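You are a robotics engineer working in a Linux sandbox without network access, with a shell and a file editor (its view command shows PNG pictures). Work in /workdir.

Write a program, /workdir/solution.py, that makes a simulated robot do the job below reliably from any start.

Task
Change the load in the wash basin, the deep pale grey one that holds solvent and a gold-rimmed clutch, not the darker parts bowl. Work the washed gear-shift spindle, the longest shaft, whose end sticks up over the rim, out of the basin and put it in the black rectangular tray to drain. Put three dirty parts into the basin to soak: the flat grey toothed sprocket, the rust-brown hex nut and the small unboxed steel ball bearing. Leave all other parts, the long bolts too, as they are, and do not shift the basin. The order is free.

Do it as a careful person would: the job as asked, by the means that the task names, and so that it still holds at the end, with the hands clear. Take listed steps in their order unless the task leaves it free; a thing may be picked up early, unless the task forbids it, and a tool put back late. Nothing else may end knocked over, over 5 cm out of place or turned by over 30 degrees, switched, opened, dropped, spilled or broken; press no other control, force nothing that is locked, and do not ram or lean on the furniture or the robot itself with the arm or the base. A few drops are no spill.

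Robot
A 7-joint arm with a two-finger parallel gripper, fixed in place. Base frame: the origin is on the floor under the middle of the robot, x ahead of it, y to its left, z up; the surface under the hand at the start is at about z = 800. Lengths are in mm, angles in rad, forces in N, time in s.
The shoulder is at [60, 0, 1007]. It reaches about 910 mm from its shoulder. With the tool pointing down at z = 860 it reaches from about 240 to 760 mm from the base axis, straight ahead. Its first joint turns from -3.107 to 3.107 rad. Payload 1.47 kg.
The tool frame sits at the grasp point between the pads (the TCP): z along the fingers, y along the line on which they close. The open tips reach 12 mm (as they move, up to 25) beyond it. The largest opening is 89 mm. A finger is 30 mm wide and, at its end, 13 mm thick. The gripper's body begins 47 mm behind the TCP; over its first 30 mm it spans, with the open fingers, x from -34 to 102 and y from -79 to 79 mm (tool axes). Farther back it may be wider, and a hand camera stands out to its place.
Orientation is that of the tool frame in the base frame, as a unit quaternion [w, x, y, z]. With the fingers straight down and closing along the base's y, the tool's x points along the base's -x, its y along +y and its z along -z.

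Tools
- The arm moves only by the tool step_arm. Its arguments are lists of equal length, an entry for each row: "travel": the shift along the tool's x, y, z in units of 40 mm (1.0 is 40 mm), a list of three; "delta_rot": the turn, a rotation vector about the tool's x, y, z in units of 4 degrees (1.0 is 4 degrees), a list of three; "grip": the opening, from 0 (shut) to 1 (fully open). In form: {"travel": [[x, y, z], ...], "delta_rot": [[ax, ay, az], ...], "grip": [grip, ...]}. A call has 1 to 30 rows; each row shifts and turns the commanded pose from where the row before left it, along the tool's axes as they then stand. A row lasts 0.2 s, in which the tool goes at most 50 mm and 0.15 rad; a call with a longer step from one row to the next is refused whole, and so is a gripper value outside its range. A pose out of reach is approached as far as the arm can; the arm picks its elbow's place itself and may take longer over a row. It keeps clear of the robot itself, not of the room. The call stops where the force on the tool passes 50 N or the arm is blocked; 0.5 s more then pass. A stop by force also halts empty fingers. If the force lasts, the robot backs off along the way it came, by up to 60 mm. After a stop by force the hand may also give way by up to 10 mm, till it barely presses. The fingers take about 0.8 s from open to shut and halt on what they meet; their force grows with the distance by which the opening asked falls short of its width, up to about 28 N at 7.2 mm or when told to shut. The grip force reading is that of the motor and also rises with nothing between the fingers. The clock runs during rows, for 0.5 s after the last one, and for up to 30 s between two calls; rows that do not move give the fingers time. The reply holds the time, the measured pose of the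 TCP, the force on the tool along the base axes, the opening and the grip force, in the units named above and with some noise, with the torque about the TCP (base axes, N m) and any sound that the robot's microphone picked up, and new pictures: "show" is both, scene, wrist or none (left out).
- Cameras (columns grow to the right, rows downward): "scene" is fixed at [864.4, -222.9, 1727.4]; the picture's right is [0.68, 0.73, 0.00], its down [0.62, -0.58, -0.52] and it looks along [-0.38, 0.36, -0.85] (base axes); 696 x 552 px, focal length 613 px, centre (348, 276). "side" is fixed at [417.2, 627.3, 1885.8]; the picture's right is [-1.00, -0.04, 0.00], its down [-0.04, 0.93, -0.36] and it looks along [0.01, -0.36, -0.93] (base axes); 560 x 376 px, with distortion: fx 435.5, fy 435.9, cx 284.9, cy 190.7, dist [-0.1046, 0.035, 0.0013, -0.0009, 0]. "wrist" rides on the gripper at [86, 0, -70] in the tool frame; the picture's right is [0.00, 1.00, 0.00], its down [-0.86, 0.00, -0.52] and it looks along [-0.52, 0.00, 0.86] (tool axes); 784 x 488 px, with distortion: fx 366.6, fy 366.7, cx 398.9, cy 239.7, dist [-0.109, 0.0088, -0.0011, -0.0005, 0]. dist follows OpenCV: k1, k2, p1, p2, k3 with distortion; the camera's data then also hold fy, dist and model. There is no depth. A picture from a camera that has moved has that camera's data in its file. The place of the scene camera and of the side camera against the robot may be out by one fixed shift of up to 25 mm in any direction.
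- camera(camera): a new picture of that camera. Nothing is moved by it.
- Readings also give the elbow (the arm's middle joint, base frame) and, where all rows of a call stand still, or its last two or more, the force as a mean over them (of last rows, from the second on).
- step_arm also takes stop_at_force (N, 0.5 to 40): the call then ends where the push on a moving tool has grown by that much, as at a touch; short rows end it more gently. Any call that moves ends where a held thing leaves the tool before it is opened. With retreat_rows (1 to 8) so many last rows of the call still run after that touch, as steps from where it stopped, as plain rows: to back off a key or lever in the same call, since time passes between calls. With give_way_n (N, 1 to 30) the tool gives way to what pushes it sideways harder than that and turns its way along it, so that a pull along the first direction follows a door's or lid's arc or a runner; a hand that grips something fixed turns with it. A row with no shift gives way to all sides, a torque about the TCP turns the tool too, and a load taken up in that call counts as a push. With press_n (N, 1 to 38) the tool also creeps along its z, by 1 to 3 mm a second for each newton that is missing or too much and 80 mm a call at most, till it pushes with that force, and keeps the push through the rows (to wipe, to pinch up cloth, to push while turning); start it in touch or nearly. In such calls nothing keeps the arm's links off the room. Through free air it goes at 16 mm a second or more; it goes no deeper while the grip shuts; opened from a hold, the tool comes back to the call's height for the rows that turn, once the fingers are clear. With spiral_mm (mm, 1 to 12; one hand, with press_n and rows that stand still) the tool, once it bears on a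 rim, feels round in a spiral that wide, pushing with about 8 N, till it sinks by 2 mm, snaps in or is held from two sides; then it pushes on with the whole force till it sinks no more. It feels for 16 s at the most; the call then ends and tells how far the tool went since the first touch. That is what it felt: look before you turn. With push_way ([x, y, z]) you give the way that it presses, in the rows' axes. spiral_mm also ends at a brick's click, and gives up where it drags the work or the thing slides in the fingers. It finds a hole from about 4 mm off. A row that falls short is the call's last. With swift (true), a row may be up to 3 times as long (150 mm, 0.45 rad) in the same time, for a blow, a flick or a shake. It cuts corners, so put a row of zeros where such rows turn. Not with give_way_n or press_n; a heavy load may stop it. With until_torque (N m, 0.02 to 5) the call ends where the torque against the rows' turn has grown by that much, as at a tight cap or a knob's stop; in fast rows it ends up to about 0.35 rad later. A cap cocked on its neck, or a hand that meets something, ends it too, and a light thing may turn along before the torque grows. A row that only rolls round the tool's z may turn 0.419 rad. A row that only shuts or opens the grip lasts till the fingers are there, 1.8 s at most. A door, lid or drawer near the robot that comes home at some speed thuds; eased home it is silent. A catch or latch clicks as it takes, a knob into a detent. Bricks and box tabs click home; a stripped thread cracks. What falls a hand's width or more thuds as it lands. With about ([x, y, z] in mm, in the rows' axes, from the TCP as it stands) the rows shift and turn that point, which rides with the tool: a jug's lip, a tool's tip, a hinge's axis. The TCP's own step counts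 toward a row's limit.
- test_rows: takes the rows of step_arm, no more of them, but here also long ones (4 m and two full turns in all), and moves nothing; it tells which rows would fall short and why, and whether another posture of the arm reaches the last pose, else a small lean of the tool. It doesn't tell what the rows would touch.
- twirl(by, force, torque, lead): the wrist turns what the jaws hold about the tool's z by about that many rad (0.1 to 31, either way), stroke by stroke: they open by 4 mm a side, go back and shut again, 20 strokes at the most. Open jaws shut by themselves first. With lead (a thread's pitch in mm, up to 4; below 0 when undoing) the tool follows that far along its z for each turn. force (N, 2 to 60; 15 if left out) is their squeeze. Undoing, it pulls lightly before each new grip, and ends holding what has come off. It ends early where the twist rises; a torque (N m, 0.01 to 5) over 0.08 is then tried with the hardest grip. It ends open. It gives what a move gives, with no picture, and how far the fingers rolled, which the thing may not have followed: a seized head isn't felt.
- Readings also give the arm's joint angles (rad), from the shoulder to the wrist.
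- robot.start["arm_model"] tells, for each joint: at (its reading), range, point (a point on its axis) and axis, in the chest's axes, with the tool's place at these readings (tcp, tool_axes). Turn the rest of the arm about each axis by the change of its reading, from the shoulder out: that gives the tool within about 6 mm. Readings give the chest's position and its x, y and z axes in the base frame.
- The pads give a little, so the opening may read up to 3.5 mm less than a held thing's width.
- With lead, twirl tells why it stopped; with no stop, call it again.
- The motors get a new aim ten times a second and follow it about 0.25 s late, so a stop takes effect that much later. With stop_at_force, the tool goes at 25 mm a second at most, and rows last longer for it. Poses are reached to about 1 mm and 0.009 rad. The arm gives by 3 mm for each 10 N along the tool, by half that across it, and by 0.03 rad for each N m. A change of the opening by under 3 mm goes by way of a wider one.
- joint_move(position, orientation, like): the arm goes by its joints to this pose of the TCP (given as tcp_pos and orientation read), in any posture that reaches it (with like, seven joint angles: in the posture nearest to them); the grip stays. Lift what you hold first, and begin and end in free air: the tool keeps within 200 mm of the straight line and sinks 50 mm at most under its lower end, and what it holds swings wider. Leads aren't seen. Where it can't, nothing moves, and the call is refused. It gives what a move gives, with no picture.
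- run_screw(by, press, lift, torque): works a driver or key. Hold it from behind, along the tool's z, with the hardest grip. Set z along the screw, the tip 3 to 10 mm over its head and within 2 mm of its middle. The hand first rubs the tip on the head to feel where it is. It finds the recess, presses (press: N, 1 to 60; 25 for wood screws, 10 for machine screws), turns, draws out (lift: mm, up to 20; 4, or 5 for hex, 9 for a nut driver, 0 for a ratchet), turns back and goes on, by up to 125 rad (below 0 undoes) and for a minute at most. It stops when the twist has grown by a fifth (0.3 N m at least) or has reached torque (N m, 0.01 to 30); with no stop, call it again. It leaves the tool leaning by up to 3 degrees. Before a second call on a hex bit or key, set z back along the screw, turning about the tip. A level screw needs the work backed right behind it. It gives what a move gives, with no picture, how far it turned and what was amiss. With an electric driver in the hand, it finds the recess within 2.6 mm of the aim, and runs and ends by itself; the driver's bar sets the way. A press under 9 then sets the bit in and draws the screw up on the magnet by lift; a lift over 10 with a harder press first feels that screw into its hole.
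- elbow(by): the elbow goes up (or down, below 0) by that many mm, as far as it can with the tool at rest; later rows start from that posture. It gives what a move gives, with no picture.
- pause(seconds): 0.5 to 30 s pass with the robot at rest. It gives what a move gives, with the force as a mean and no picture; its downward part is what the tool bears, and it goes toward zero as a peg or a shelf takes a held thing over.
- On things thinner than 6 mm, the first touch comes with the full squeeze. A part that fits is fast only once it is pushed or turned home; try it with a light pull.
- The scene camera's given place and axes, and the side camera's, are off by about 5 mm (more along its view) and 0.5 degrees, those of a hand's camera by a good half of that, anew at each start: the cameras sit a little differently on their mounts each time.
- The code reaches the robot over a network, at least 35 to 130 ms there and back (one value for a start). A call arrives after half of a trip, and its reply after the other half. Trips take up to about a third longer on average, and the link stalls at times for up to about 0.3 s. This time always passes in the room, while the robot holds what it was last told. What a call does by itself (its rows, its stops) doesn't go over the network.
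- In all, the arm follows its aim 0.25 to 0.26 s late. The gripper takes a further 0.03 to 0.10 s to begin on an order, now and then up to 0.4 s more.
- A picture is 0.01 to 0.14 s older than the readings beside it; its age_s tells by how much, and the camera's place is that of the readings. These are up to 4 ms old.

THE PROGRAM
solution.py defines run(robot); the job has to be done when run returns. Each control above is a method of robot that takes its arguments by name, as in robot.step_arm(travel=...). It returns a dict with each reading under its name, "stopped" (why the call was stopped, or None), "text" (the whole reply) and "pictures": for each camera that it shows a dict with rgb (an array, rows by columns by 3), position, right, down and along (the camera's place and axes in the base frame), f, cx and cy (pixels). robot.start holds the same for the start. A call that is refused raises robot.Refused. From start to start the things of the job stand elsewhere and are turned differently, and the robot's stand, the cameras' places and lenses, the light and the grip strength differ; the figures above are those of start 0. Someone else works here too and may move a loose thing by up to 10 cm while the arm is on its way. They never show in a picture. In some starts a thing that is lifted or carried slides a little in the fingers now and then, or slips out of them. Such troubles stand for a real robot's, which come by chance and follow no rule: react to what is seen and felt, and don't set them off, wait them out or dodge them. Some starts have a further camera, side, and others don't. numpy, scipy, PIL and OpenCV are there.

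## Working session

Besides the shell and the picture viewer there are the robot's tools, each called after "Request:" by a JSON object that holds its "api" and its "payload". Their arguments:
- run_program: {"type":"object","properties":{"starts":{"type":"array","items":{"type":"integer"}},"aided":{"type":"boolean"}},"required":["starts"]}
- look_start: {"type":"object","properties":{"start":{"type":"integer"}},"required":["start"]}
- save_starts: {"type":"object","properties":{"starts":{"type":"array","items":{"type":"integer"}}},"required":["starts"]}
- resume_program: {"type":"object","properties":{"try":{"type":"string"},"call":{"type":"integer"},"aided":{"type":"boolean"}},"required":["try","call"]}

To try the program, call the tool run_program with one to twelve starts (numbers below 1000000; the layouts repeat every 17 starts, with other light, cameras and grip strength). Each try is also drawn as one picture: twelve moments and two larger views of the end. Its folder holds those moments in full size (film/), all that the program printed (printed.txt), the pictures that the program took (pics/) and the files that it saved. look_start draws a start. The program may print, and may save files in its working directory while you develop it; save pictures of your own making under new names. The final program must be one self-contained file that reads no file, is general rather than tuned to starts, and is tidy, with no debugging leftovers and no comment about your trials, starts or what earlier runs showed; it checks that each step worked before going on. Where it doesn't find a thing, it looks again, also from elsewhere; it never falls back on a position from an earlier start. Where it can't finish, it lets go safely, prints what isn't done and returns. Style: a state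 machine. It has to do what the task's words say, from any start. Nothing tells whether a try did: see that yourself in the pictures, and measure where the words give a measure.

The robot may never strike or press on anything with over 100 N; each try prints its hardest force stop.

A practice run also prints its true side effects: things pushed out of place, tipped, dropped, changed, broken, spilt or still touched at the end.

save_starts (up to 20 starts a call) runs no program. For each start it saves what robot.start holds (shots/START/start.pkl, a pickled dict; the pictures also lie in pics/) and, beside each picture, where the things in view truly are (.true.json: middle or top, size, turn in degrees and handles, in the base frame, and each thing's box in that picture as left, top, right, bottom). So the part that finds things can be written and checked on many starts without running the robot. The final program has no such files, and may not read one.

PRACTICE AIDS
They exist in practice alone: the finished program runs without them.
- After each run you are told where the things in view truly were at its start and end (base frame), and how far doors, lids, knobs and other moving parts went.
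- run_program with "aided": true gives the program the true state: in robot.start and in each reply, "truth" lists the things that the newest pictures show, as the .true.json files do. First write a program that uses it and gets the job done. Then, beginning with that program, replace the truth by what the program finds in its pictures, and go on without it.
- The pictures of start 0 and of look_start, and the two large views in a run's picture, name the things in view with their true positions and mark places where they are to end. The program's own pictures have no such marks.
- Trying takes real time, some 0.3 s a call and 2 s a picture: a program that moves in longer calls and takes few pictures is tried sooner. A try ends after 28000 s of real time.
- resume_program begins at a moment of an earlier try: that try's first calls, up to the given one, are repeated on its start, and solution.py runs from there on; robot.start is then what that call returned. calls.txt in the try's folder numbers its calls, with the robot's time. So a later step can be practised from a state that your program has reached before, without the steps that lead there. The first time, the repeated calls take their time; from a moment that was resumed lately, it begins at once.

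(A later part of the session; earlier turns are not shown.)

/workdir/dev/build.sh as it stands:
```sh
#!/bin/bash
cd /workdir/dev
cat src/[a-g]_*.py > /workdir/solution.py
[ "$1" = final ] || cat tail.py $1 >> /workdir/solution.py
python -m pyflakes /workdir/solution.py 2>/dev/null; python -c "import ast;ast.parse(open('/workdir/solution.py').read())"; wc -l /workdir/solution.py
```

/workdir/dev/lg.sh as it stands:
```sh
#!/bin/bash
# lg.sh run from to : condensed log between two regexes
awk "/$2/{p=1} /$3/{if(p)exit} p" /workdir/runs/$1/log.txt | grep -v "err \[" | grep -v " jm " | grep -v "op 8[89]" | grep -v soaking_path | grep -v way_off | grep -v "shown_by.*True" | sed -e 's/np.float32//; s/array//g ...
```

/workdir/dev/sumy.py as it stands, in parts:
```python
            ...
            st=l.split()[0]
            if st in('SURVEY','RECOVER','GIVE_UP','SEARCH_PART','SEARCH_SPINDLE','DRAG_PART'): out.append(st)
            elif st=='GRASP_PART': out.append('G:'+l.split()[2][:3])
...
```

Request:
{"api": "run_program", "payload": {"starts": [110,111,112,113,114,115,116,117], "aided": true}}

```text
start 110: the program ran to its end; ended at 1332 s after 595 calls; force stops 0; side effects: none; picture: runs/024_start110/film.png
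truly, at the start (base frame, mm): gear-shift spindle middle [842.0, 255.0, 847.0], turned 50.0 degrees; drain tray middle [492.0, 400.0, 833.0], turned 180.0 degrees; front sprocket middle [451.0, 354.0, 812.0], turned -178.0 degrees; wash basin middle [804.0, 256.0, 846.0], turned 90.0 degrees; rusty nut middle [444.0, 270.0, 814.0], turned -178.0 degrees; worn ball bearing middle [316.0, 59.0, 804.0], turned 58.0 degrees; sprocket cover middle [468.0, 101.0, 825.0], turned 90.0 degrees; worn ball bearing inner race middle [316.0, 59.0, 804.0], turned to 0.0 degrees (shut 0.0, open 360.0); clutch cover middle [510.0, -152.0, 842.0], turned 90.0 degrees; flat screwdriver middle [225.0, -100.0, 815.0], turned 92.0 degrees; long flange bolt middle [502.0, 346.0, 816.0], turned -51.0 degrees
truly, at the end (base frame, mm): gear-shift spindle middle [523.0, 430.0, 817.0], turned -56.0 degrees; drain tray middle [493.0, 401.0, 833.0], turned 180.0 degrees; front sprocket middle [767.0, 216.0, 809.0], turned -1.0 degrees; wash basin middle [805.0, 255.0, 846.0], turned 90.0 degrees; rusty nut middle [813.0, 223.0, 810.0], turned 78.0 degrees; worn ball bearing middle [648.0, 168.0, 805.0], turned 179.0 degrees; sprocket cover middle [468.0, 101.0, 825.0], turned 90.0 degrees; clutch cover middle [510.0, -152.0, 842.0], turned 90.0 degrees; flat screwdriver middle [225.0, -100.0, 815.0], turned 92.0 degrees; kick-start lever middle [646.0, 101.0, 815.0], turned 90.0 degrees; oil-filter rotor cover middle [695.0, -207.0, 875.0], turned 93.0 degrees; worn ball bearing inner race middle [648.0, 168.0, 805.0], turned to -0.0 degrees (shut 0.0, open 360.0); kick-start lever boss middle [634.0, 214.0, 811.0], turned to 0.0 degrees (shut 0.0, open -95.0)
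truly, parts that move: worn ball bearing inner race turns from 0 (shut) to 360 (open) degrees: 0 at the start, 0 to 0 on the way, -0 at the end; kick-start lever boss turns from 0 (shut) to -95 (open) degrees: -0 at the start, -0 to -0 on the way, 0 at the end; degreaser bottle trigger turns from 0 (shut) to 20 (open) degrees: -0 at the start, -0 to -0 on the way, -0 at the end; caliper slider slides from 0 (shut) to 150 (open) mm: -0 at the start, -0 to -0 on the way, -0 at the end; bearing box lid turns from 0 (shut) to 150 (open) degrees: -0 at the start, -0 to -0 on the way, -0 at the end; bearing box lid turns from 0 (shut) to 150 (open) degrees: -0 at the start, -0 to -0 on the way, -0 at the end; bearing box lid turns from 0 (shut) to 150 (open) degrees: -0 at the start, -0 to -0 on the way, -0 at the end
Not done: the ball bearing is not in the basin.

start 111: the program ran to its end; ended at 1352 s after 602 calls; force stops 0; side effects: none; picture: runs/024_start111/film.png
truly, at the start (base frame, mm): gear-shift spindle middle [842.0, 255.0, 847.0], turned 50.0 degrees; drain tray middle [492.0, 400.0, 833.0], turned 180.0 degrees; front sprocket middle [451.0, 354.0, 812.0], turned -178.0 degrees; wash basin middle [804.0, 256.0, 846.0], turned 90.0 degrees; rusty nut middle [444.0, 270.0, 814.0], turned -178.0 degrees; worn ball bearing middle [222.0, 79.0, 804.0], turned 70.0 degrees; sprocket cover middle [468.0, 101.0, 825.0], turned 90.0 degrees; worn ball bearing inner race middle [222.0, 79.0, 804.0], turned to 0.0 degrees (shut 0.0, open 360.0); long flange bolt middle [502.0, 346.0, 816.0], turned -51.0 degrees; long flange bolt middle [417.0, 434.0, 811.0], turned -110.0 degrees; kick-start lever boss middle [634.0, 214.0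, 811.0], turned to -0.0 degrees (shut 0.0, open -95.0); rubber mallet middle [260.0, 420.0, 829.0], turned 94.0 degrees; long flange bolt middle [562.0, 447.0, 820.0], turned -156.0 degrees; long flange bolt middle [433.0, 511.0, 812.0], turned -92.0 degrees
truly, at the end (base frame, mm): gear-shift spindle middle [508.0, 407.0, 817.0], turned 118.0 degrees; drain tray middle [493.0, 401.0, 833.0], turned 180.0 degrees; front sprocket middle [772.0, 208.0, 809.0], turned -112.0 degrees; wash basin middle [804.0, 256.0, 846.0], turned 90.0 degrees; rusty nut middle [733.0, 249.0, 810.0], turned -5.0 degrees; worn ball bearing middle [421.0, 220.0, 816.0], turned 157.0 degrees; sprocket cover middle [468.0, 101.0, 825.0], turned 90.0 degrees; clutch cover middle [510.0, -152.0, 842.0], turned 90.0 degrees; flat screwdriver middle [225.0, -100.0, 815.0], turned 92.0 degrees; worn ball bearing inner race middle [421.0, 220.0, 816.0], turned to 0.7 degrees (shut 0.0, open 360.0); kick-start lever middle [646.0, 101.0, 815.0], turned 90.0 degrees; oil-filter rotor cover middle [695.0, -207.0, 875.0], turned 93.0 degrees; kick-start lever boss middle [634.0, 214.0, 811.0], turned to -0.0 degrees (shut 0.0, open -95.0)
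truly, parts that move: worn ball bearing inner race turns from 0 (shut) to 360 (open) degrees: 0 at the start, 0 to 0.7 on the way, 0.7 at the end; kick-start lever boss turns from 0 (shut) to -95 (open) degrees: -0 at the start, -0 to -0 on the way, -0 at the end; degreaser bottle trigger turns from 0 (shut) to 20 (open) degrees: -0 at the start, -0 to -0 on the way, -0 at the end; caliper slider slides from 0 (shut) to 150 (open) mm: -0 at the start, -0 to -0 on the way, -0 at the end; bearing box lid turns from 0 (shut) to 150 (open) degrees: -0 at the start, -0 to -0 on the way, -0 at the end; bearing box lid turns from 0 (shut) to 150 (open) degrees: -0 at the start, -0 to -0 on the way, -0 at the end; bearing box lid turns from 0 (shut) to 150 (open) degrees: -0 at the start, -0 to -0 on the way, -0 at the end
Not done: the ball bearing is not in the basin.

start 112: the program ran to its end; ended at 932 s after 422 calls; force stops 0; side effects: none; picture: runs/024_start112/film.png
truly, at the start (base frame, mm): gear-shift spindle middle [842.0, 205.0, 847.0], turned 50.0 degrees; drain tray middle [492.0, 350.0, 833.0], turned 180.0 degrees; front sprocket middle [451.0, 303.0, 812.0], turned -178.0 degrees; wash basin middle [804.0, 205.0, 846.0], turned 90.0 degrees; rusty nut middle [445.0, 219.0, 814.0], turned -178.0 degrees; worn ball bearing middle [292.0, 154.0, 804.0], turned -40.0 degrees; long flange bolt middle [502.0, 296.0, 816.0], turned -51.0 degrees; long flange bolt middle [417.0, 384.0, 811.0], turned -110.0 degrees; worn ball bearing inner race middle [292.0, 154.0, 804.0], turned to 0.0 degrees (shut 0.0, open 360.0); long flange bolt middle [433.0, 461.0, 812.0], turned -92.0 degrees; rubber mallet middle [260.0, 370.0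, 829.0], turned 94.0 degrees; long flange bolt middle [562.0, 397.0, 820.0], turned -156.0 degrees; sprocket cover middle [468.0, 50.0, 825.0], turned 90.0 degrees
truly, at the end (base frame, mm): gear-shift spindle middle [675.0, 257.0, 813.0], turned 60.0 degrees; drain tray middle [493.0, 350.0, 833.0], turned 180.0 degrees; front sprocket middle [780.0, 167.0, 809.0], turned -108.0 degrees; wash basin middle [804.0, 205.0, 846.0], turned 90.0 degrees; rusty nut middle [857.0, 227.0, 810.0], turned 84.0 degrees; worn ball bearing middle [735.0, 184.0, 808.0], turned -111.0 degrees; sprocket cover middle [468.0, 50.0, 825.0], turned 90.0 degrees; clutch cover middle [510.0, -202.0, 842.0], turned 90.0 degrees; flat screwdriver middle [225.0, -150.0, 815.0], turned 92.0 degrees; kick-start lever middle [647.0, 51.0, 815.0], turned 90.0 degrees; kick-start lever boss middle [634.0, 164.0, 811.0], turned to -0.0 degrees (shut 0.0, open -95.0); long flange bolt middle [502.0, 296.0, 817.0], turned -51.0 degrees
truly, parts that move: worn ball bearing inner race turns from 0 (shut) to 360 (open) degrees: 0 at the start, 0 to 0 on the way, -0 at the end; kick-start lever boss turns from 0 (shut) to -95 (open) degrees: -0 at the start, -0 to -0 on the way, -0 at the end; degreaser bottle trigger turns from 0 (shut) to 20 (open) degrees: -0 at the start, -0 to -0 on the way, -0 at the end; caliper slider slides from 0 (shut) to 150 (open) mm: -0 at the start, -0 to -0 on the way, -0 at the end; bearing box lid turns from 0 (shut) to 150 (open) degrees: -0 at the start, -0 to -0 on the way, -0 at the end
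Not done: the spindle is not in the tray.

start 113: the program ran to its end; ended at 1240 s after 560 calls; force stops 0; side effects: lock washer tipped; picture: runs/024_start113/film.png
truly, at the start (base frame, mm): gear-shift spindle middle [892.0, 205.0, 847.0], turned 50.0 degrees; drain tray middle [542.0, 350.0, 833.0], turned 180.0 degrees; front sprocket middle [501.0, 303.0, 812.0], turned -178.0 degrees; wash basin middle [854.0, 205.0, 846.0], turned 90.0 degrees; rusty nut middle [495.0, 219.0, 814.0], turned -178.0 degrees; worn ball bearing middle [355.0, 5.0, 804.0], turned 167.0 degrees; clutch cover middle [560.0, -202.0, 842.0], turned 90.0 degrees; flat screwdriver middle [275.0, -150.0, 815.0], turned 92.0 degrees; worn ball bearing inner race middle [355.0, 5.0, 804.0], turned to 0.0 degrees (shut 0.0, open 360.0); sprocket cover middle [518.0, 50.0, 825.0], turned 90.0 degrees
truly, at the end (base frame, mm): gear-shift spindle middle [537.0, 400.0, 823.0], turned 48.0 degrees; drain tray middle [543.0, 350.0, 833.0], turned 180.0 degrees; front sprocket middle [842.0, 157.0, 814.0], turned -149.0 degrees; wash basin middle [854.0, 205.0, 846.0], turned 90.0 degrees; rusty nut middle [782.0, 181.0, 810.0], turned -79.0 degrees; worn ball bearing middle [632.0, -84.0, 804.0], turned 91.0 degrees; sprocket cover middle [518.0, 50.0, 825.0], turned 90.0 degrees; clutch cover middle [560.0, -202.0, 842.0], turned 90.0 degrees; flat screwdriver middle [275.0, -150.0, 815.0], turned 92.0 degrees; worn ball bearing inner race middle [632.0, -84.0, 804.0], turned to -0.1 degrees (shut 0.0, open 360.0); kick-start lever middle [696.0, 51.0, 815.0], turned 90.0 degrees
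truly, parts that move: worn ball bearing inner race turns from 0 (shut) to 360 (open) degrees: 0 at the start, -0.1 to 0 on the way, -0.1 at the end; kick-start lever boss turns from 0 (shut) to -95 (open) degrees: -0 at the start, -0 to -0 on the way, 0 at the end; bearing box lid turns from 0 (shut) to 150 (open) degrees: -0 at the start, -0 to -0 on the way, -0 at the end; degreaser bottle trigger turns from 0 (shut) to 20 (open) degrees: -0 at the start, -0 to -0 on the way, -0 at the end; caliper slider slides from 0 (shut) to 150 (open) mm: -0 at the start, -0 to -0 on the way, -0 at the end; bearing box lid turns from 0 (shut) to 150 (open) degrees: -0 at the start, -0 to -0 on the way, -0 at the end; bearing box lid turns from 0 (shut) to 150 (open) degrees: -0 at the start, -0 to -0 on the way, -0 at the end
Not done: the ball bearing is not in the basin.

start 114: the program ran to its end; ended at 863 s after 377 calls; force stops 0; side effects: none; picture: runs/024_start114/film.png
truly, at the start (base frame, mm): gear-shift spindle middle [842.0, 205.0, 847.0], turned 50.0 degrees; drain tray middle [513.0, 516.0, 829.0], turned 177.0 degrees; front sprocket middle [469.0, 472.0, 811.0], turned 180.0 degrees; wash basin middle [804.0, 206.0, 846.0], turned 90.0 degrees; rusty nut middle [458.0, 388.0, 814.0], turned 180.0 degrees; worn ball bearing middle [285.0, -45.0, 804.0], turned -144.0 degrees; sprocket cover middle [468.0, 51.0, 825.0], turned 90.0 degrees; worn ball bearing inner race middle [285.0, -45.0, 804.0], turned to 0.0 degrees (shut 0.0, open 360.0); clutch cover middle [510.0, -202.0, 842.0], turned 90.0 degrees; flat screwdriver middle [225.0, -150.0, 815.0], turned 92.0 degrees; kick-start lever middle [646.0, 51.0, 815.0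], turned 90.0 degrees; kick-start lever boss middle [633.0, 164.0, 811.0], turned to -0.0 degrees (shut 0.0, open -95.0)
truly, at the end (base frame, mm): gear-shift spindle middle [673.0, 498.0, 816.0], turned 90.0 degrees; drain tray middle [513.0, 516.0, 829.0], turned 178.0 degrees; front sprocket middle [774.0, 159.0, 809.0], turned -57.0 degrees; wash basin middle [804.0, 206.0, 846.0], turned 90.0 degrees; rusty nut middle [813.0, 178.0, 810.0], turned -17.0 degrees; worn ball bearing middle [851.0, 224.0, 808.0], turned -156.0 degrees; sprocket cover middle [468.0, 51.0, 825.0], turned 90.0 degrees; clutch cover middle [510.0, -202.0, 842.0], turned 90.0 degrees; flat screwdriver middle [225.0, -150.0, 815.0], turned 92.0 degrees; kick-start lever middle [646.0, 51.0, 815.0], turned 90.0 degrees; kick-start lever boss middle [633.0, 164.0, 811.0], turned to -0.0 degrees (shut 0.0, open -95.0)
truly, parts that move: worn ball bearing inner race turns from 0 (shut) to 360 (open) degrees: 0 at the start, 0 to 0 on the way, 0 at the end; kick-start lever boss turns from 0 (shut) to -95 (open) degrees: -0 at the start, -0 to -0 on the way, -0 at the end; bearing box lid turns from 0 (shut) to 150 (open) degrees: -0 at the start, -0 to -0 on the way, -0 at the end; bearing box lid turns from 0 (shut) to 150 (open) degrees: -0 at the start, -0 to -0 on the way, -0 at the end; degreaser bottle trigger turns from 0 (shut) to 20 (open) degrees: -0 at the start, -0 to -0 on the way, -0 at the end; caliper slider slides from 0 (shut) to 150 (open) mm: 0.1 at the start, 0 to 0.1 on the way, 0.1 at the end; tester contact finger turns from 0 (shut) to 110 (open) degrees: 110 at the start, 110 to 110 on the way, 110 at the end; bearing box lid turns from 0 (shut) to 150 (open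) degrees: -0 at the start, -0 to -0 on the way, -0 at the end
Not done: the spindle is not in the tray.

start 115: the program ran to its end; ended at 790 s after 364 calls; force stops 0; side effects: none; picture: runs/024_start115/film.png
truly, at the start (base frame, mm): gear-shift spindle middle [842.0, 155.0, 847.0], turned 50.0 degrees; drain tray middle [492.0, 300.0, 833.0], turned 180.0 degrees; front sprocket middle [451.0, 253.0, 812.0], turned -178.0 degrees; wash basin middle [804.0, 155.0, 846.0], turned 90.0 degrees; rusty nut middle [445.0, 169.0, 814.0], turned -178.0 degrees; worn ball bearing middle [237.0, 86.0, 804.0], turned 113.0 degrees; long flange bolt middle [417.0, 334.0, 811.0], turned -110.0 degrees; rubber mallet middle [260.0, 320.0, 829.0], turned 94.0 degrees; long flange bolt middle [433.0, 411.0, 812.0], turned -92.0 degrees; long flange bolt middle [502.0, 246.0, 816.0], turned -51.0 degrees; long flange bolt middle [562.0, 347.0, 820.0], turned -156.0 degrees; caliper slider middle [361.0, 520.0, 803.0], slid to -0.0 (shut 0.0, open 150.0); worn ball bearing inner race middle [237.0, 86.0, 804.0], turned to 0.0 degrees (shut 0.0, open 360.0)
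truly, at the end (base frame, mm): gear-shift spindle middle [516.0, 317.0, 817.0], turned 116.0 degrees; drain tray middle [493.0, 301.0, 833.0], turned 180.0 degrees; front sprocket middle [769.0, 109.0, 808.0], turned -108.0 degrees; wash basin middle [804.0, 155.0, 846.0], turned 90.0 degrees; rusty nut middle [727.0, 145.0, 810.0], turned 136.0 degrees; worn ball bearing middle [850.0, 174.0, 808.0], turned 118.0 degrees; sprocket cover middle [468.0, 0.0, 825.0], turned 90.0 degrees; clutch cover middle [510.0, -252.0, 842.0], turned 90.0 degrees; long flange bolt middle [502.0, 247.0, 818.0], turned -51.0 degrees; kick-start lever boss middle [634.0, 114.0, 811.0], turned to -0.0 degrees (shut 0.0, open -95.0); kick-start lever middle [647.0, 1.0, 815.0], turned 90.0 degrees; flat screwdriver middle [225.0, -200.0, 815.0], turned 92.0 degrees
truly, parts that move: caliper slider slides from 0 (shut) to 150 (open) mm: -0 at the start, -0 to -0 on the way, -0 at the end; worn ball bearing inner race turns from 0 (shut) to 360 (open) degrees: 0 at the start, 0 to 0 on the way, 0 at the end; kick-start lever boss turns from 0 (shut) to -95 (open) degrees: -0 at the start, -0 to -0 on the way, -0 at the end; bearing box lid turns from 0 (shut) to 150 (open) degrees: -0 at the start, -0 to -0 on the way, -0 at the end; degreaser bottle trigger turns from 0 (shut) to 20 (open) degrees: -0 at the start, -0 to -0 on the way, -0 at the end; bearing box lid turns from 0 (shut) to 150 (open) degrees: -0 at the start, -0 to -0 on the way, -0 at the end; bearing box lid turns from 0 (shut) to 150 (open) degrees: -0 at the start, -0 to -0 on the way, -0 at the end

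start 116: the program ran to its end; ended at 1486 s after 615 calls; force stops 0; side effects: none; picture: runs/024_start116/film.png
truly, at the start (base frame, mm): gear-shift spindle middle [842.0, 155.0, 847.0], turned 50.0 degrees; drain tray middle [492.0, 300.0, 833.0], turned 180.0 degrees; front sprocket middle [451.0, 254.0, 812.0], turned -178.0 degrees; wash basin middle [804.0, 156.0, 846.0], turned 90.0 degrees; rusty nut middle [444.0, 170.0, 814.0], turned -178.0 degrees; worn ball bearing middle [234.0, 74.0, 804.0], turned 27.0 degrees; clutch cover middle [510.0, -252.0, 842.0], turned 90.0 degrees; sprocket cover middle [468.0, 1.0, 825.0], turned 90.0 degrees; flat screwdriver middle [225.0, -200.0, 815.0], turned 92.0 degrees; kick-start lever middle [647.0, 1.0, 815.0], turned 90.0 degrees; worn ball bearing inner race middle [234.0, 74.0, 804.0], turned to 0.0 degrees (shut 0.0, open 360.0); oil-filter rotor cover middle [695.0, -307.0, 875.0], turned 93.0 degrees; oil pump middle [708.0, -229.0, 822.0], turned 40.0 degrees; kick-start lever boss middle [634.0, 114.0, 811.0], turned to -0.0 degrees (shut 0.0, open -95.0)
truly, at the end (base frame, mm): gear-shift spindle middle [684.0, 316.0, 820.0], turned 92.0 degrees; drain tray middle [494.0, 304.0, 833.0], turned 180.0 degrees; front sprocket middle [778.0, 119.0, 809.0], turned -108.0 degrees; wash basin middle [804.0, 156.0, 846.0], turned 90.0 degrees; rusty nut middle [820.0, 134.0, 810.0], turned -77.0 degrees; worn ball bearing middle [853.0, 174.0, 808.0], turned -127.0 degrees; sprocket cover middle [468.0, 0.0, 825.0], turned 91.0 degrees; clutch cover middle [510.0, -252.0, 842.0], turned 90.0 degrees; kick-start lever boss middle [634.0, 114.0, 811.0], turned to -0.0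 degrees (shut 0.0, open -95.0); kick-start lever middle [647.0, 1.0, 815.0], turned 90.0 degrees; long flange bolt middle [501.0, 251.0, 818.0], turned -50.0 degrees; flat screwdriver middle [225.0, -200.0, 815.0], turned 92.0 degrees
truly, parts that move: worn ball bearing inner race turns from 0 (shut) to 360 (open) degrees: 0 at the start, 0 to 2.5 on the way, 2.5 at the end; kick-start lever boss turns from 0 (shut) to -95 (open) degrees: -0 at the start, -0 to -0 on the way, -0 at the end; caliper slider slides from 0 (shut) to 150 (open) mm: -0 at the start, -0 to -0 on the way, -0 at the end; degreaser bottle trigger turns from 0 (shut) to 20 (open) degrees: -0 at the start, -0 to -0 on the way, -0 at the end; bearing box lid turns from 0 (shut) to 150 (open) degrees: -0 at the start, -0 to -0 on the way, -0 at the end; bearing box lid turns from 0 (shut) to 150 (open) degrees: -0 at the start, -0 to -0 on the way, -0 at the end; bearing box lid turns from 0 (shut) to 150 (open) degrees: -0 at the start, -0 to -0 on the way, -0 at the end; bearing box lid turns from 0 (shut) to 150 (open) degrees: -0 at the start, -0 to -0 on the way, -0 at the end
Not done: the spindle is not in the tray.

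start 117: the program ran to its end; ended at 1153 s after 495 calls; force stops 0; side effects: none; picture: runs/024_start117/film.png
truly, at the start (base frame, mm): gear-shift spindle middle [842.0, 205.0, 847.0], turned 50.0 degrees; drain tray middle [492.0, 350.0, 833.0], turned 180.0 degrees; front sprocket middle [451.0, 304.0, 812.0], turned -178.0 degrees; wash basin middle [804.0, 206.0, 846.0], turned 90.0 degrees; rusty nut middle [444.0, 220.0, 814.0], turned -178.0 degrees; worn ball bearing middle [248.0, 118.0, 804.0], turned -17.0 degrees; sprocket cover middle [468.0, 51.0, 825.0], turned 90.0 degrees; clutch cover middle [510.0, -202.0, 842.0], turned 90.0 degrees; worn ball bearing inner race middle [248.0, 118.0, 804.0], turned to 0.0 degrees (shut 0.0, open 360.0); flat screwdriver middle [225.0, -150.0, 815.0], turned 92.0 degrees; kick-start lever middle [647.0, 51.0, 815.0], turned 90.0 degrees; kick-start lever boss middle [634.0, 164.0, 811.0], turned to -0.0 degrees (shut 0.0, open -95.0); long flange bolt middle [502.0, 296.0, 816.0], turned -51.0 degrees
truly, at the end (base frame, mm): gear-shift spindle middle [800.0, 289.0, 905.0], turned 86.0 degrees; drain tray middle [495.0, 353.0, 833.0], turned 180.0 degrees; front sprocket middle [858.0, 227.0, 818.0], turned -142.0 degrees; wash basin middle [804.0, 204.0, 846.0], turned 90.0 degrees; rusty nut middle [761.0, 267.0, 810.0], turned 1.0 degrees; worn ball bearing middle [804.0, 278.0, 808.0], turned -26.0 degrees; sprocket cover middle [468.0, 51.0, 825.0], turned 90.0 degrees; clutch cover middle [510.0, -202.0, 842.0], turned 90.0 degrees; flat screwdriver middle [225.0, -150.0, 815.0], turned 92.0 degrees; kick-start lever middle [647.0, 51.0, 815.0], turned 90.0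 degrees; kick-start lever boss middle [634.0, 164.0, 811.0], turned to -0.1 degrees (shut 0.0, open -95.0); long flange bolt middle [504.0, 300.0, 818.0], turned -51.0 degrees
truly, parts that move: worn ball bearing inner race turns from 0 (shut) to 360 (open) degrees: 0 at the start, 0 to 0 on the way, 0 at the end; kick-start lever boss turns from 0 (shut) to -95 (open) degrees: -0 at the start, -0.1 to -0 on the way, -0.1 at the end; bearing box lid turns from 0 (shut) to 150 (open) degrees: -0 at the start, -0 to -0 on the way, -0 at the end; bearing box lid turns from 0 (shut) to 150 (open) degrees: -0 at the start, -0 to -0 on the way, -0 at the end; degreaser bottle trigger turns from 0 (shut) to 20 (open) degrees: -0 at the start, -0 to -0 on the way, -0 at the end; caliper slider slides from 0 (shut) to 150 (open) mm: -0 at the start, -0 to -0 on the way, -0 at the end; bearing box lid turns from 0 (shut) to 150 (open) degrees: -0 at the start, -0 to -0 on the way, -0 at the end
Not done: the spindle is not in the tray.
```

```bash
cd /workdir/dev; ./build.sh; python sumy.py 024 | sed -e 's/ h[0-9]*//g; s/SEARCH_PART/SP/g; s/SEARCH_SPINDLE/SS/g; s/\.[0-9]//g'; for s in 112 114 116 117; do echo "== $s"; ./lg.sh 024_start$s "LAY_SPINDLE" "GIVE_UP" 210 | grep -v " step" | grep -v tray_berth | grep -v find_clutch | head -24 | sed -e 's/Spindle(origin=//; s/axes=//'; done
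```

```text
1979 /workdir/solution.py
024_start110 SURVEY G:spin SLIP@LAY_S[710,385,1011] G:spin touch@LIFT_SP touch@LIFT_SP touch@LIFT_SP touch@LIFT_SP REACH@FIND_SPINDLE RECOVER REACH@RECOVER RECOVER G:spin f G:spr SLIP@CARRY[647,279,943] f G:spr f G:bal SLIP@CARRY[737,213,946] f SP f FALLEN G:bal f FALLEN G:bal f FALLEN G:bal f FALLEN DRAG_PART f G:bal f G:bal f G:bal GIVE_UP f G:hex SLIP@CARRY[643,295,951] f f G:hex f G:hex f G:hex f DRAG_PART f G:hex f G:hex
024_start111 SURVEY G:spin SLIP@LAY_S[738,369,1014] G:spin f G:spr SLIP@CARRY[446,355,935] f G:spr f G:bal SLIP@CARRY[501,169,945] f SP f FALLEN SP f FALLEN SP SURVEY f SP f FALLEN SP f SP SURVEY f SP f FALLEN SP GIVE_UP f G:hex SLIP@CARRY[443,278,937] f G:hex SLIP@CARRY[437,281,937] f f G:hex
024_start112 SURVEY G:spin SLIP@LAY_S[664,365,1005] SS G:spin G:spin G:spin G:spin SS G:spin G:spin GIVE_UP f G:spr SLIP@CARRY[445,302,936] f G:spr f G:bal SLIP@CARRY[531,222,942] f f G:bal f G:hex SLIP@CARRY[447,224,938] f G:hex
024_start113 SURVEY G:spin SLIP@LAY_S[776,332,1007] G:spin f G:spr SLIP@CARRY[696,226,946] f SP f FALLEN G:spr SLIP@CARRY[633,262,949] f SP f FALLEN G:spr f G:bal SLIP@CARRY[679,113,951] f SP f G:bal SLIP@CARRY[637,-69,939] f G:bal SLIP@CARRY[643,-81,937] f G:bal f G:bal f G:bal f DRAG_PART f G:bal GIVE_UP f G:hex SLIP@CARRY[495,228,937] f f G:hex DRAG_PART f G:hex SLIP@CARRY[529,264,941] f f G:hex touch@RELEASE
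024_start114 SURVEY G:spin SLIP@LAY_S[605,526,1003] SS G:spin G:spin G:spin G:spin G:spin G:spin G:spin GIVE_UP f G:spr SLIP@CARRY[591,385,937] f G:spr f G:bal SLIP@CARRY[365,-7,938] f f G:bal f G:hex SLIP@CARRY[459,396,938] f G:hex
024_start115 SURVEY G:spin SLIP@LAY_S[725,280,1015] G:spin f G:spr SLIP@CARRY[444,254,935] f G:spr f G:bal SLIP@CARRY[620,151,948] f f G:bal DRAG_PART f G:bal DRAG_PART f G:bal f G:hex SLIP@CARRY[604,165,938] f G:hex
024_start116 SURVEY G:spin SLIP@LAY_S[602,340,1005] G:spin RECOVER G:spin RECOVER G:spin RECOVER SS G:spin RECOVER G:spin G:spin touch@GRASP_S RECOVER G:spin touch@GRASP_S RECOVER GIVE_UP f G:spr f f G:spr SLIP@CARRY[413,228,934] f G:spr f G:bal SLIP@CARRY[454,116,944] f SP f FALLEN SP f G:bal f G:bal f G:hex SLIP@CARRY[587,174,948] f f G:hex
024_start117 SURVEY G:spin SLIP@LAY_S[695,348,1009] G:spin RECOVER G:spin RECOVER G:spin RECOVER G:spin RECOVER G:spin RECOVER G:spin RECOVER G:spin RECOVER G:spin RECOVER GIVE_UP f G:spr SLIP@CARRY[627,300,943] f G:spr touch@RELEASE f G:bal SLIP@CARRY[558,201,946] f SP f FALLEN G:bal touch@RELEASE f G:hex SLIP@CARRY[514,246,942] f G:hex
== 112
LAY_SPINDLE 105.6 spindle
 . 47 fault 110.2 [664.7, 365.4, 1005.5] F [0.2, -0.3, 0.0] op 0.0  INJECTED the held thing left the tool 
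FIND_SPINDLE 110.2 spindle
 pic 13 TRUE gear-shift spindle [675.0, 257.0, 814.0] 59.0 16
 pic 14 pic 15 pic 16 find_spindle [11.3] None 
SEARCH_SPINDLE 126.2 spindle
 pic 17 pic 18 pic 19 pic 20 pic 21 spindle_leads [0.0] [([680.06, 247.91, 815. ], dtype=float32), ([917.86, 298.84, 815. ], dtype=float32), ([661.18, 471.21, 815. ], dtype=float32)] 
FIND_SPINDLE 161.8 spindle
 find_spindle [10.5] None 
 pic 26 pic 27 pic 28 pic 29 find_spindle [11.4] ([633.34, 147.97, 808.03]), ([[ 0.47, 0.07, -0.88], [ 0.88, -0.03, 0.47], [ 0. , -1. , -0.07]])) 
GRASP_SPINDLE 203.9 spindle
 spindle_grasp [8.4] [685.8 248.27 820.65] [ 0.1 -0.06 -0.99] -2.2295002330767217
FIND_SPINDLE 203.9 spindle
 pic 30 pic 31 pic 32 pic 33 find_spindle [12.5] ([629.57, 150.01, 823.24]), ([[ 0.5 , 0.17, -0.85], [ 0.86, -0.17, 0.47], [-0.07, -0.97, -0.23]])) 
GRASP_SPINDLE 238.2 spindle
 spindle_grasp [8.6] [686.9 250.05 828.53] [ 0.06 0.03 -1. ] -1.7989027023468123
FIND_SPINDLE 238.2 spindle
 pic 34 pic 35 pic 36 pic 37 find_spindle [12.4] ([629.85, 149.81, 815.86]), ([[ 0.5 , 0.11, -0.86], [ 0.87, -0.11, 0.49], [-0.04, -0.99, -0.15]])) 
GRASP_SPINDLE 273.9 spindle
 spindle_grasp [8.6] [712.09 296.99 822.61] [ 0.2 0.01 -0.98] -1.5482132490350007
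FIND_SPINDLE 273.9 spindle
 pic 38 pic 39 pic 40 pic 41 find_spindle [12.4] ([631.93, 148.49, 817.24]), ([[ 0.49, 0.09, -0.87], [ 0.87, -0.11, 0.48], [-0.05, -0.99, -0.13]])) 
GRASP_SPINDLE 307.3 spindle
 spindle_grasp [8.7] [687.98 251.88 823.89] [ 0.19 0.03 -0.98] -1.8346878184257567
== 114
LAY_SPINDLE 105.3 spindle
 . 47 fault 111.6 [605.0, 526.9, 1003.7] F [-0.3, -0.4, -0.6] op 0.1  INJECTED the held thing left the tool 
FIND_SPINDLE 111.6 spindle
 pic 13 TRUE gear-shift spindle [673.0, 498.0, 816.0] 90.0 147
 pic 14 pic 15 pic 16 find_spindle [11.3] None 
SEARCH_SPINDLE 125.4 spindle
 pic 17 pic 18 pic 19 pic 20 pic 21 spindle_leads [0.0] [([675.89, 505.49, 815. ], dtype=float32), ([910.29, 303.2 , 815. ], dtype=float32)] 
FIND_SPINDLE 161.0 spindle
 find_spindle [10.7] None 
 pic 26 pic 27 pic 28 pic 29 find_spindle [11.1] ([663.46, 383.7 , 804.29]), ([[-0.02, -0.62, 0.79], [ 1. , -0.02, 0.01], [ 0.01, 0.79, 0.62]])) 
GRASP_SPINDLE 204.5 spindle
 spindle_grasp [8.5] [655.89 498.37 823.53] [ 0.31 0.03 -0.95] -1.6794621640204637
FIND_SPINDLE 204.5 spindle
 pic 30 pic 31 pic 32 pic 33 find_spindle [12.5] ([663.85, 383.52, 805.4 ]), ([[-0.02, -0.61, 0.79], [ 1. , -0.01, 0.01], [ 0.01, 0.79, 0.61]])) 
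GRASP_SPINDLE 237.3 spindle
 spindle_grasp [8.7] [660.63 493.34 820.33] [ 0.09 0.31 -0.95] -3.2166902415406184
FIND_SPINDLE 237.3 spindle
 pic 34 pic 35 pic 36 pic 37 find_spindle [11.7] ([663.91, 383.44, 809.55]), ([[-0. , -0.68, 0.73], [ 1. , -0. , 0. ], [-0. , 0.73, 0.68]])) 
GRASP_SPINDLE 271.4 spindle
 spindle_grasp [8.5] [657.36 496.74 825.14] [ 0.37 -0.03 -0.93] -1.2019782066345215
FIND_SPINDLE 271.4 spindle
 pic 38 pic 39 pic 40 pic 41 find_spindle [11.7] ([666.27, 383.27, 812.71]), ([[-0.02, -0.67, 0.74], [ 1. , 0.01, 0.04], [-0.03, 0.74, 0.67]])) 
GRASP_SPINDLE 303.3 spindle
 spindle_grasp [8.3] [661.84 492.79 822.35] [ 0.13 0.25 -0.96] -2.6513553035569313
== 116
LAY_SPINDLE 103.3 spindle
 . 47 fault 109.0 [602.7, 340.8, 1005.6] F [-0.4, 0.5, -0.4] op 0.0  INJECTED the held thing left the tool 
FIND_SPINDLE 109.0 spindle
 pic 13 TRUE gear-shift spindle [678.0, 312.0, 820.0] 87.0 60
 pic 14 pic 15 pic 16 find_spindle [11.1] ([684.18, 198.14, 810.22]), ([[ 0.04, -0.79, -0.61], [ 1. , 0.04, 0.01], [ 0.02, -0.61, 0.79]])) 
GRASP_SPINDLE 125.3 spindle
 spindle_grasp [7.9] [689.1 315.36 827.91] [-0.04 0.09 -1. ] 6.177032113075256
LIFT_SPINDLE 163.5 spindle
LAY_SPINDLE 171.6 spindle
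 pic 18 TRUE gear-shift spindle [509.0, 307.0, 922.0] 119.0 12
RECOVER 181.7 spindle
CHOOSE 197.8 spindle
FIND_SPINDLE 197.8 spindle
 pic 19 TRUE gear-shift spindle [679.0, 312.0, 820.0] 88.0 60
 pic 20 pic 21 pic 22 find_spindle [12.2] ([688.65, 197.9 , 807.96]), ([[ 0.01, -0.86, -0.51], [ 1. , 0.01, 0.01], [-0.01, -0.51, 0.86]])) 
GRASP_SPINDLE 213.4 spindle
 spindle_grasp [8.4] [691.02 309.05 827.59] [-0.05 0.1 -0.99] 6.646040965814851
LIFT_SPINDLE 254.6 spindle
LAY_SPINDLE 264.1 spindle
 pic 24 TRUE gear-shift spindle [504.0, 307.0, 921.0] 120.0 19
RECOVER 272.5 spindle
REFUSED it found no way there; nothing moved
CHOOSE 291.4 spindle
FIND_SPINDLE 291.4 spindle
== 117
LAY_SPINDLE 102.4 spindle
 . 47 fault 106.5 [695.8, 348.1, 1009.1] F [-1.2, 0.2, 0.3] op 0.0  INJECTED the held thing left the tool 
FIND_SPINDLE 106.5 spindle
 pic 13 TRUE gear-shift spindle [743.0, 275.0, 897.0] 71.0 38
 pic 14 pic 15 pic 16 find_spindle [11.5] ([717.13, 166.76, 861.16]), ([[ 0.32, -0.55, -0.77], [ 0.92, 0.38, 0.11], [ 0.24, -0.74, 0.62]])) 
GRASP_SPINDLE 121.2 spindle
 spindle_grasp [7.7] [767.56 335.17 914.52] [ 0.71 0.17 -0.69] 8.031183288033015
LIFT_SPINDLE 156.0 spindle
LAY_SPINDLE 159.2 spindle
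RECOVER 164.3 spindle
REFUSED it found no way there; nothing moved
CHOOSE 175.4 spindle
FIND_SPINDLE 175.4 spindle
 pic 18 TRUE gear-shift spindle [746.0, 274.0, 900.0] 70.0 50
 find_spindle [11.5] ([716.71, 169.22, 859.74]), ([[ 0.34, -0.62, -0.71], [ 0.91, 0.41, 0.07], [ 0.25, -0.67, 0.7 ]])) 
GRASP_SPINDLE 188.9 spindle
 spindle_grasp [8.4] [769.41 334. 915.24] [ 0.69 0.23 -0.68] 8.138395309335381
LIFT_SPINDLE 226.7 spindle
LAY_SPINDLE 230.0 spindle
RECOVER 234.1 spindle
REFUSED it found no way there; nothing moved
CHOOSE 245.0 spindle
FIND_SPINDLE 245.0 spindle
 pic 23 TRUE gear-shift spindle [746.0, 275.0, 898.0] 69.0 51
```

```bash
cd /workdir/dev; ./lg.sh 024_start116 "LIFT_SPINDLE 163" "CHOOSE" 260; echo; ./lg.sh 024_start117 "LIFT_SPINDLE 156" "CHOOSE" 260; echo;  ./lg.sh 024_start110 "LAY_SPINDLE" "CHECK_SPINDLE" 200 | grep -v find_clutch | head -60
```

```text
LIFT_SPINDLE 163.5 spindle
 . 67 step30g6 170.1 [682.2, 314.9, 924.0] F [-0.5, 0.0, -1.8] op 11.5  
 . 68 step4g6 171.6 [680.7, 314.0, 938.0] F [-0.3, 0.2, -2.2] op 11.5  
LAY_SPINDLE 171.6 spindle
 . 69 step18 175.8 [502.3, 307.4, 931.5] F [0.7, -0.1, -2.8] op 11.5  
 pic 18 TRUE gear-shift spindle [509.0, 307.0, 922.0] 119.0 12
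 . 72 step19g6 181.7 [511.0, 305.1, 881.8] F [0.7, -0.1, -2.1] op 11.5  STOP 16: the arm was blocked (forearm on something outside); the forearm leant on something, up to 66 N hardest press of base, trunk or arm so far: 63 N
RECOVER 181.7 spindle
 . 73 step22 186.9 [680.9, 314.8, 937.1] F [0.6, 0.4, -2.2] op 11.5  hardest press of base, trunk or arm so far: 63 N
 . 74 step30g4 193.5 [688.7, 315.4, 838.0] F [-0.2, 0.0, -3.0] op 11.5  hardest press of base, trunk or arm so far: 63 N
 . 75 step4g4 195.0 [688.2, 315.4, 827.9] F [-0.5, 0.5, -2.0] op 11.5  hardest press of base, trunk or arm so far: 63 N
 . 76 step1 196.0 [688.5, 316.0, 827.3] F [-0.6, 0.9, -0.3] op 23.0  
 . 77 step6 197.8 [690.7, 312.0, 887.9] F [1.1, -0.3, 0.0] op 23.3  hardest press of base, trunk or arm so far: 63 N

LIFT_SPINDLE 156.0 spindle
 . 67 step13g6 159.2 [769.5, 337.3, 955.1] F [-0.2, 0.1, -2.8] op 16.1  
LAY_SPINDLE 159.2 spindle
 . 68 step20 164.3 [521.8, 389.9, 952.8] F [-0.2, 0.2, -2.0] op 16.1  STOP 19: the arm was blocked (hand on something outside); th the wrist leant on something, up to 23 N
RECOVER 164.3 spindle
 . 69 step2 165.3 [522.0, 389.8, 989.0] F [-0.7, 1.1, -2.6] op 16.1  
REFUSED it found no way there; nothing moved
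 . 70 step18 169.5 [769.2, 337.1, 954.3] F [0.6, 0.4, -2.4] op 16.1  
 . 71 step13g4 172.7 [767.6, 336.4, 915.7] F [0.1, 0.4, -0.8] op 16.1  
 . 72 step1 173.7 [767.3, 336.2, 914.5] F [-0.5, -0.4, -0.4] op 27.5  
 . 73 step6 175.4 [738.8, 328.9, 962.3] F [0.1, -0.5, 0.4] op 27.5  

LAY_SPINDLE 104.0 spindle
 . 47 fault 108.2 [710.2, 385.4, 1011.7] F [-0.1, -1.3, 0.2] op 0.1  INJECTED the held thing left the tool 
FIND_SPINDLE 108.2 spindle
 pic 13 TRUE gear-shift spindle [746.0, 328.0, 880.0] 69.0 29
 pic 14 pic 15 pic 16 find_spindle [11.5] Spindle(origin=([718.28, 218.18, 849.24]), axes=([[ 0.34, 0.4 , -0.85], [ 0.89, 0.16, 0.43], [ 0.31, -0.9 , -0.3 ]])) 
GRASP_SPINDLE 123.1 spindle
 spindle_grasp [7.9] [772.18 376.9 914.05] [ 0.68 0.4 -0.61] 5.604801585019656
 tray_berth [2.3] [477.83 465.02 833.62] [ 0.35 0.63 -0.69]
 . 60 step9 150.6 [723.8, 350.5, 959.2] F [-0.1, 0.0, 0.2] op 29.6  
 . 61 step1g5 151.4 [724.1, 349.4, 957.7] F [-0.1, -0.6, 0.5] op 29.6  
 pic 17 . 64 step18g4 156.6 [772.1, 377.0, 914.1] F [-1.3, 1.0, 0.6] op 29.8  
 . 65 step1 157.7 [771.3, 378.5, 913.4] F [-1.8, 1.9, 0.0] op 15.8  
 . 66 step1 158.5 [771.4, 378.5, 913.4] F [-0.7, 2.1, -0.2] op 15.8  
LIFT_SPINDLE 158.5 spindle
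 . 67 step15g6 160.2 [771.4, 382.6, 921.7] F [-0.2, -0.5, -3.4] op 15.8  STOP 6: guard
 . 68 step2 161.2 [770.4, 379.8, 919.5] F [-0.5, 0.9, -2.5] op 15.8  
 . 69 step12g6 162.8 [771.7, 383.4, 921.8] F [-0.1, 1.5, -6.1] op 15.8  STOP 5: guard
 . 70 step2 163.8 [771.9, 385.1, 920.1] F [0.0, 0.2, -2.8] op 15.8  
 . 71 step12g6 165.5 [772.3, 388.3, 922.2] F [-0.4, 0.6, -4.0] op 15.8  STOP 6: guard
 . 72 step2 167.3 [770.2, 388.8, 919.8] F [0.6, 0.0, -2.5] op 15.8  
 . 73 step12g6 168.9 [771.1, 392.8, 922.8] F [-0.7, 1.2, -5.8] op 15.8  STOP 5: guard
 . 74 step2 169.9 [770.2, 392.9, 921.4] F [0.1, -0.4, -2.6] op 15.8  
 . 75 step6g4 172.5 [775.3, 381.8, 915.1] F [0.6, 0.6, -1.8] op 15.8  
 . 76 step1 173.6 [775.4, 381.5, 915.9] F [-0.5, -0.7, 0.7] op 27.5  
 . 77 step6 175.4 [748.6, 369.0, 960.4] F [-0.6, 0.8, 0.2] op 27.2  
FIND_SPINDLE 175.4 spindle
RECOVER 178.4 spindle
RECOVER 179.8 spindle
CHOOSE 181.6 spindle
FIND_SPINDLE 181.6 spindle
 pic 18 TRUE gear-shift spindle [764.0, 335.0, 873.0] 64.0 91
 find_spindle [12.1] Spindle(origin=([714.82, 233.17, 843.35]), axes=([[ 0.4 , 0.91, 0.07], [ 0.83, -0.39, 0.4 ], [ 0.39, -0.11, -0.91]])) 
GRASP_SPINDLE 193.6 spindle
 spindle_grasp [8.4] [779.12 368.76 926.3 ] [ 0.27 0.45 -0.85] 8.006696082852407
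 tray_berth [2.5] [530.8 360.73 855.71] [ 0.64 0.06 -0.76]
 . 93 step9 224.8 [761.2, 336.5, 986.6] F [0.1, 0.3, -0.2] op 29.7  
 . 94 step1g5 225.6 [760.8, 336.8, 986.2] F [0.7, 0.4, -0.6] op 29.7  
 pic 22 . 97 step18g4 230.8 [778.8, 368.4, 925.8] F [0.1, 0.0, -0.6] op 29.7  
 . 98 step1 232.0 [778.9, 368.3, 925.8] F [-1.0, -0.2, 0.5] op 16.7  
 . 99 step1 232.8 [778.9, 368.3, 925.8] F [-0.5, 0.6, 0.4] op 16.7  
LIFT_SPINDLE 232.8 spindle
 . 100 step23g6 238.1 [759.3, 374.8, 991.6] F [0.0, 0.1, -2.2] op 16.7  
LAY_SPINDLE 238.1 spindle
 . 101 step23 243.8 [531.3, 360.6, 1000.3] F [-0.8, -0.5, -1.3] op 16.6  
 pic 23 TRUE gear-shift spindle [531.0, 415.0, 963.0] -65.0 41
 . 104 step27g6 250.8 [532.1, 361.6, 868.0] F [-0.2, 1.3, -0.5] op 16.6  
 . 105 step15g2 252.7 [530.6, 362.3, 856.9] F [0.2, -0.6, -0.3] op 16.6  STOP 6: guard
 . 106 step1 254.1 [531.1, 361.9, 857.2] F [0.3, 0.9, 0.6] op 33.5  
 . 107 step6 255.8 [506.0, 359.4, 906.7] F [-0.2, 0.0, 0.2] op 33.5  
```

```bash
cd /workdir/dev; grep -n "tray_berth\| jm " ../runs/024_start116/log.txt | sed -n 14,40p | cut -c1-200 | grep -A2 -B1 "tray_berth\|17[0-9]\.[0-9]" | head -20; grep "tray_berth" ../runs/024_start117/log.txt | head -3; grep "tray_berth" ../runs/024_start116/log.txt | head -8; ls ../runs/024_start116/film | head -20
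```

```text
102:      . 58 jm 125.3 [577.3, 355.1, 1022.6] F [-0.6, -0.1, 0.3] op 88.5 j3 0.021 
108:    tray_berth [2.1] [502.5  308.82 828.84] [ 0.79  0.53 -0.32]
112:      . 62 jm 156.8 [691.9, 309.7, 898.1] F [0.6, 0.6, -0.6] op 29.5 j3 0.169 
129:      . 70 jm 176.7 [503.0, 308.5, 931.4] F [-1.1, -0.8, -1.4] op 11.5 j3 0.702 
148:      . 79 jm 202.8 [587.3, 408.0, 1003.4] F [-0.8, -0.3, -0.6] op 88.7 j3 -0.042  hardest press of base, trunk or arm so far: 63 N
153:      . 82 jm 206.1 [548.8, 304.8, 979.7] F [0.3, -0.6, -0.8] op 88.7 j3 -0.241  hardest press of base, trunk or arm so far: 63 N
--
161:      . 88 jm 213.4 [687.4, 284.6, 1021.8] F [1.0, -0.8, -0.3] op 88.7 j3 0.014  hardest press of base, trunk or arm so far: 63 N
167:    tray_berth [2.3] [501.52 300.66 828.16] [ 0.79  0.58 -0.21]
171:      . 92 jm 247.5 [694.9, 301.8, 897.5] F [0.3, -1.2, 0.4] op 30.1 j3 0.222  hardest press of base, trunk or arm so far: 63 N
188:      . 100 jm 269.1 [501.3, 300.8, 930.6] F [0.1, 0.5, -3.0] op 11.4 j3 1.045  hardest press of base, trunk or arm so far: 63 N
--
222:      . 119 jm 306.7 [681.3, 308.6, 1024.3] F [-0.3, 0.4, 0.6] op 88.8 j3 0.044  hardest press of base, trunk or arm so far: 64 N
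228:    tray_berth [2.3] [500.   305.14 829.03] [ 0.78  0.57 -0.26]
232:      . 123 jm 340.5 [696.0, 307.3, 896.5] F [0.2, -0.5, -0.9] op 30.5 j3 0.258  hardest press of base, trunk or arm so far: 64 N
249:      . 131 jm 361.6 [500.2, 305.3, 931.5] F [0.0, 0.8, -2.8] op 11.5 j3 0.941  hardest press of base, trunk or arm so far: 64 N
--
280:      . 147 jm 398.2 [601.9, 209.3, 979.6] F [1.3, 1.0, 0.0] op 88.7 j3 0.347  hardest press of base, trunk or arm so far: 64 N
284:      . 150 jm 401.0 [707.5, 177.5, 1002.9] F [0.2, 0.9, -0.2] op 88.7 j3 0.073  hardest press of base, trunk or arm so far: 64 N
    tray_berth [2.3] [478.72 416.95 851.  ] [ 0.5   0.33 -0.8 ]
    tray_berth [2.1] [472.11 392.44 817.13] [0.65 0.75 0.05]
    tray_berth [2.4] [472.81 413.36 818.87] [0.66 0.71 0.23]
    tray_berth [2.0] [478.74 369.22 851.22] [ 0.5   0.33 -0.8 ]
    tray_berth [2.1] [502.5  308.82 828.84] [ 0.79  0.53 -0.32]
    tray_berth [2.3] [501.52 300.66 828.16] [ 0.79  0.58 -0.21]
    tray_berth [2.3] [500.   305.14 829.03] [ 0.78  0.57 -0.26]
    tray_berth [2.2] [503.37 300.9  828.22] [ 0.79  0.57 -0.23]
    tray_berth [2.2] [504.77 302.99 824.8 ] [ 0.76  0.65 -0.06]
    tray_berth [2.3] [504.04 303.81 827.46] [ 0.74  0.63 -0.21]
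00_0s.png
01_43s.png
02_89s.png
03_154s.png
04_245s.png
05_338s.png
06_475s.png
07_605s.png
08_846s.png
09_1183s.png
10_1325s.png
11_1486s.png
```

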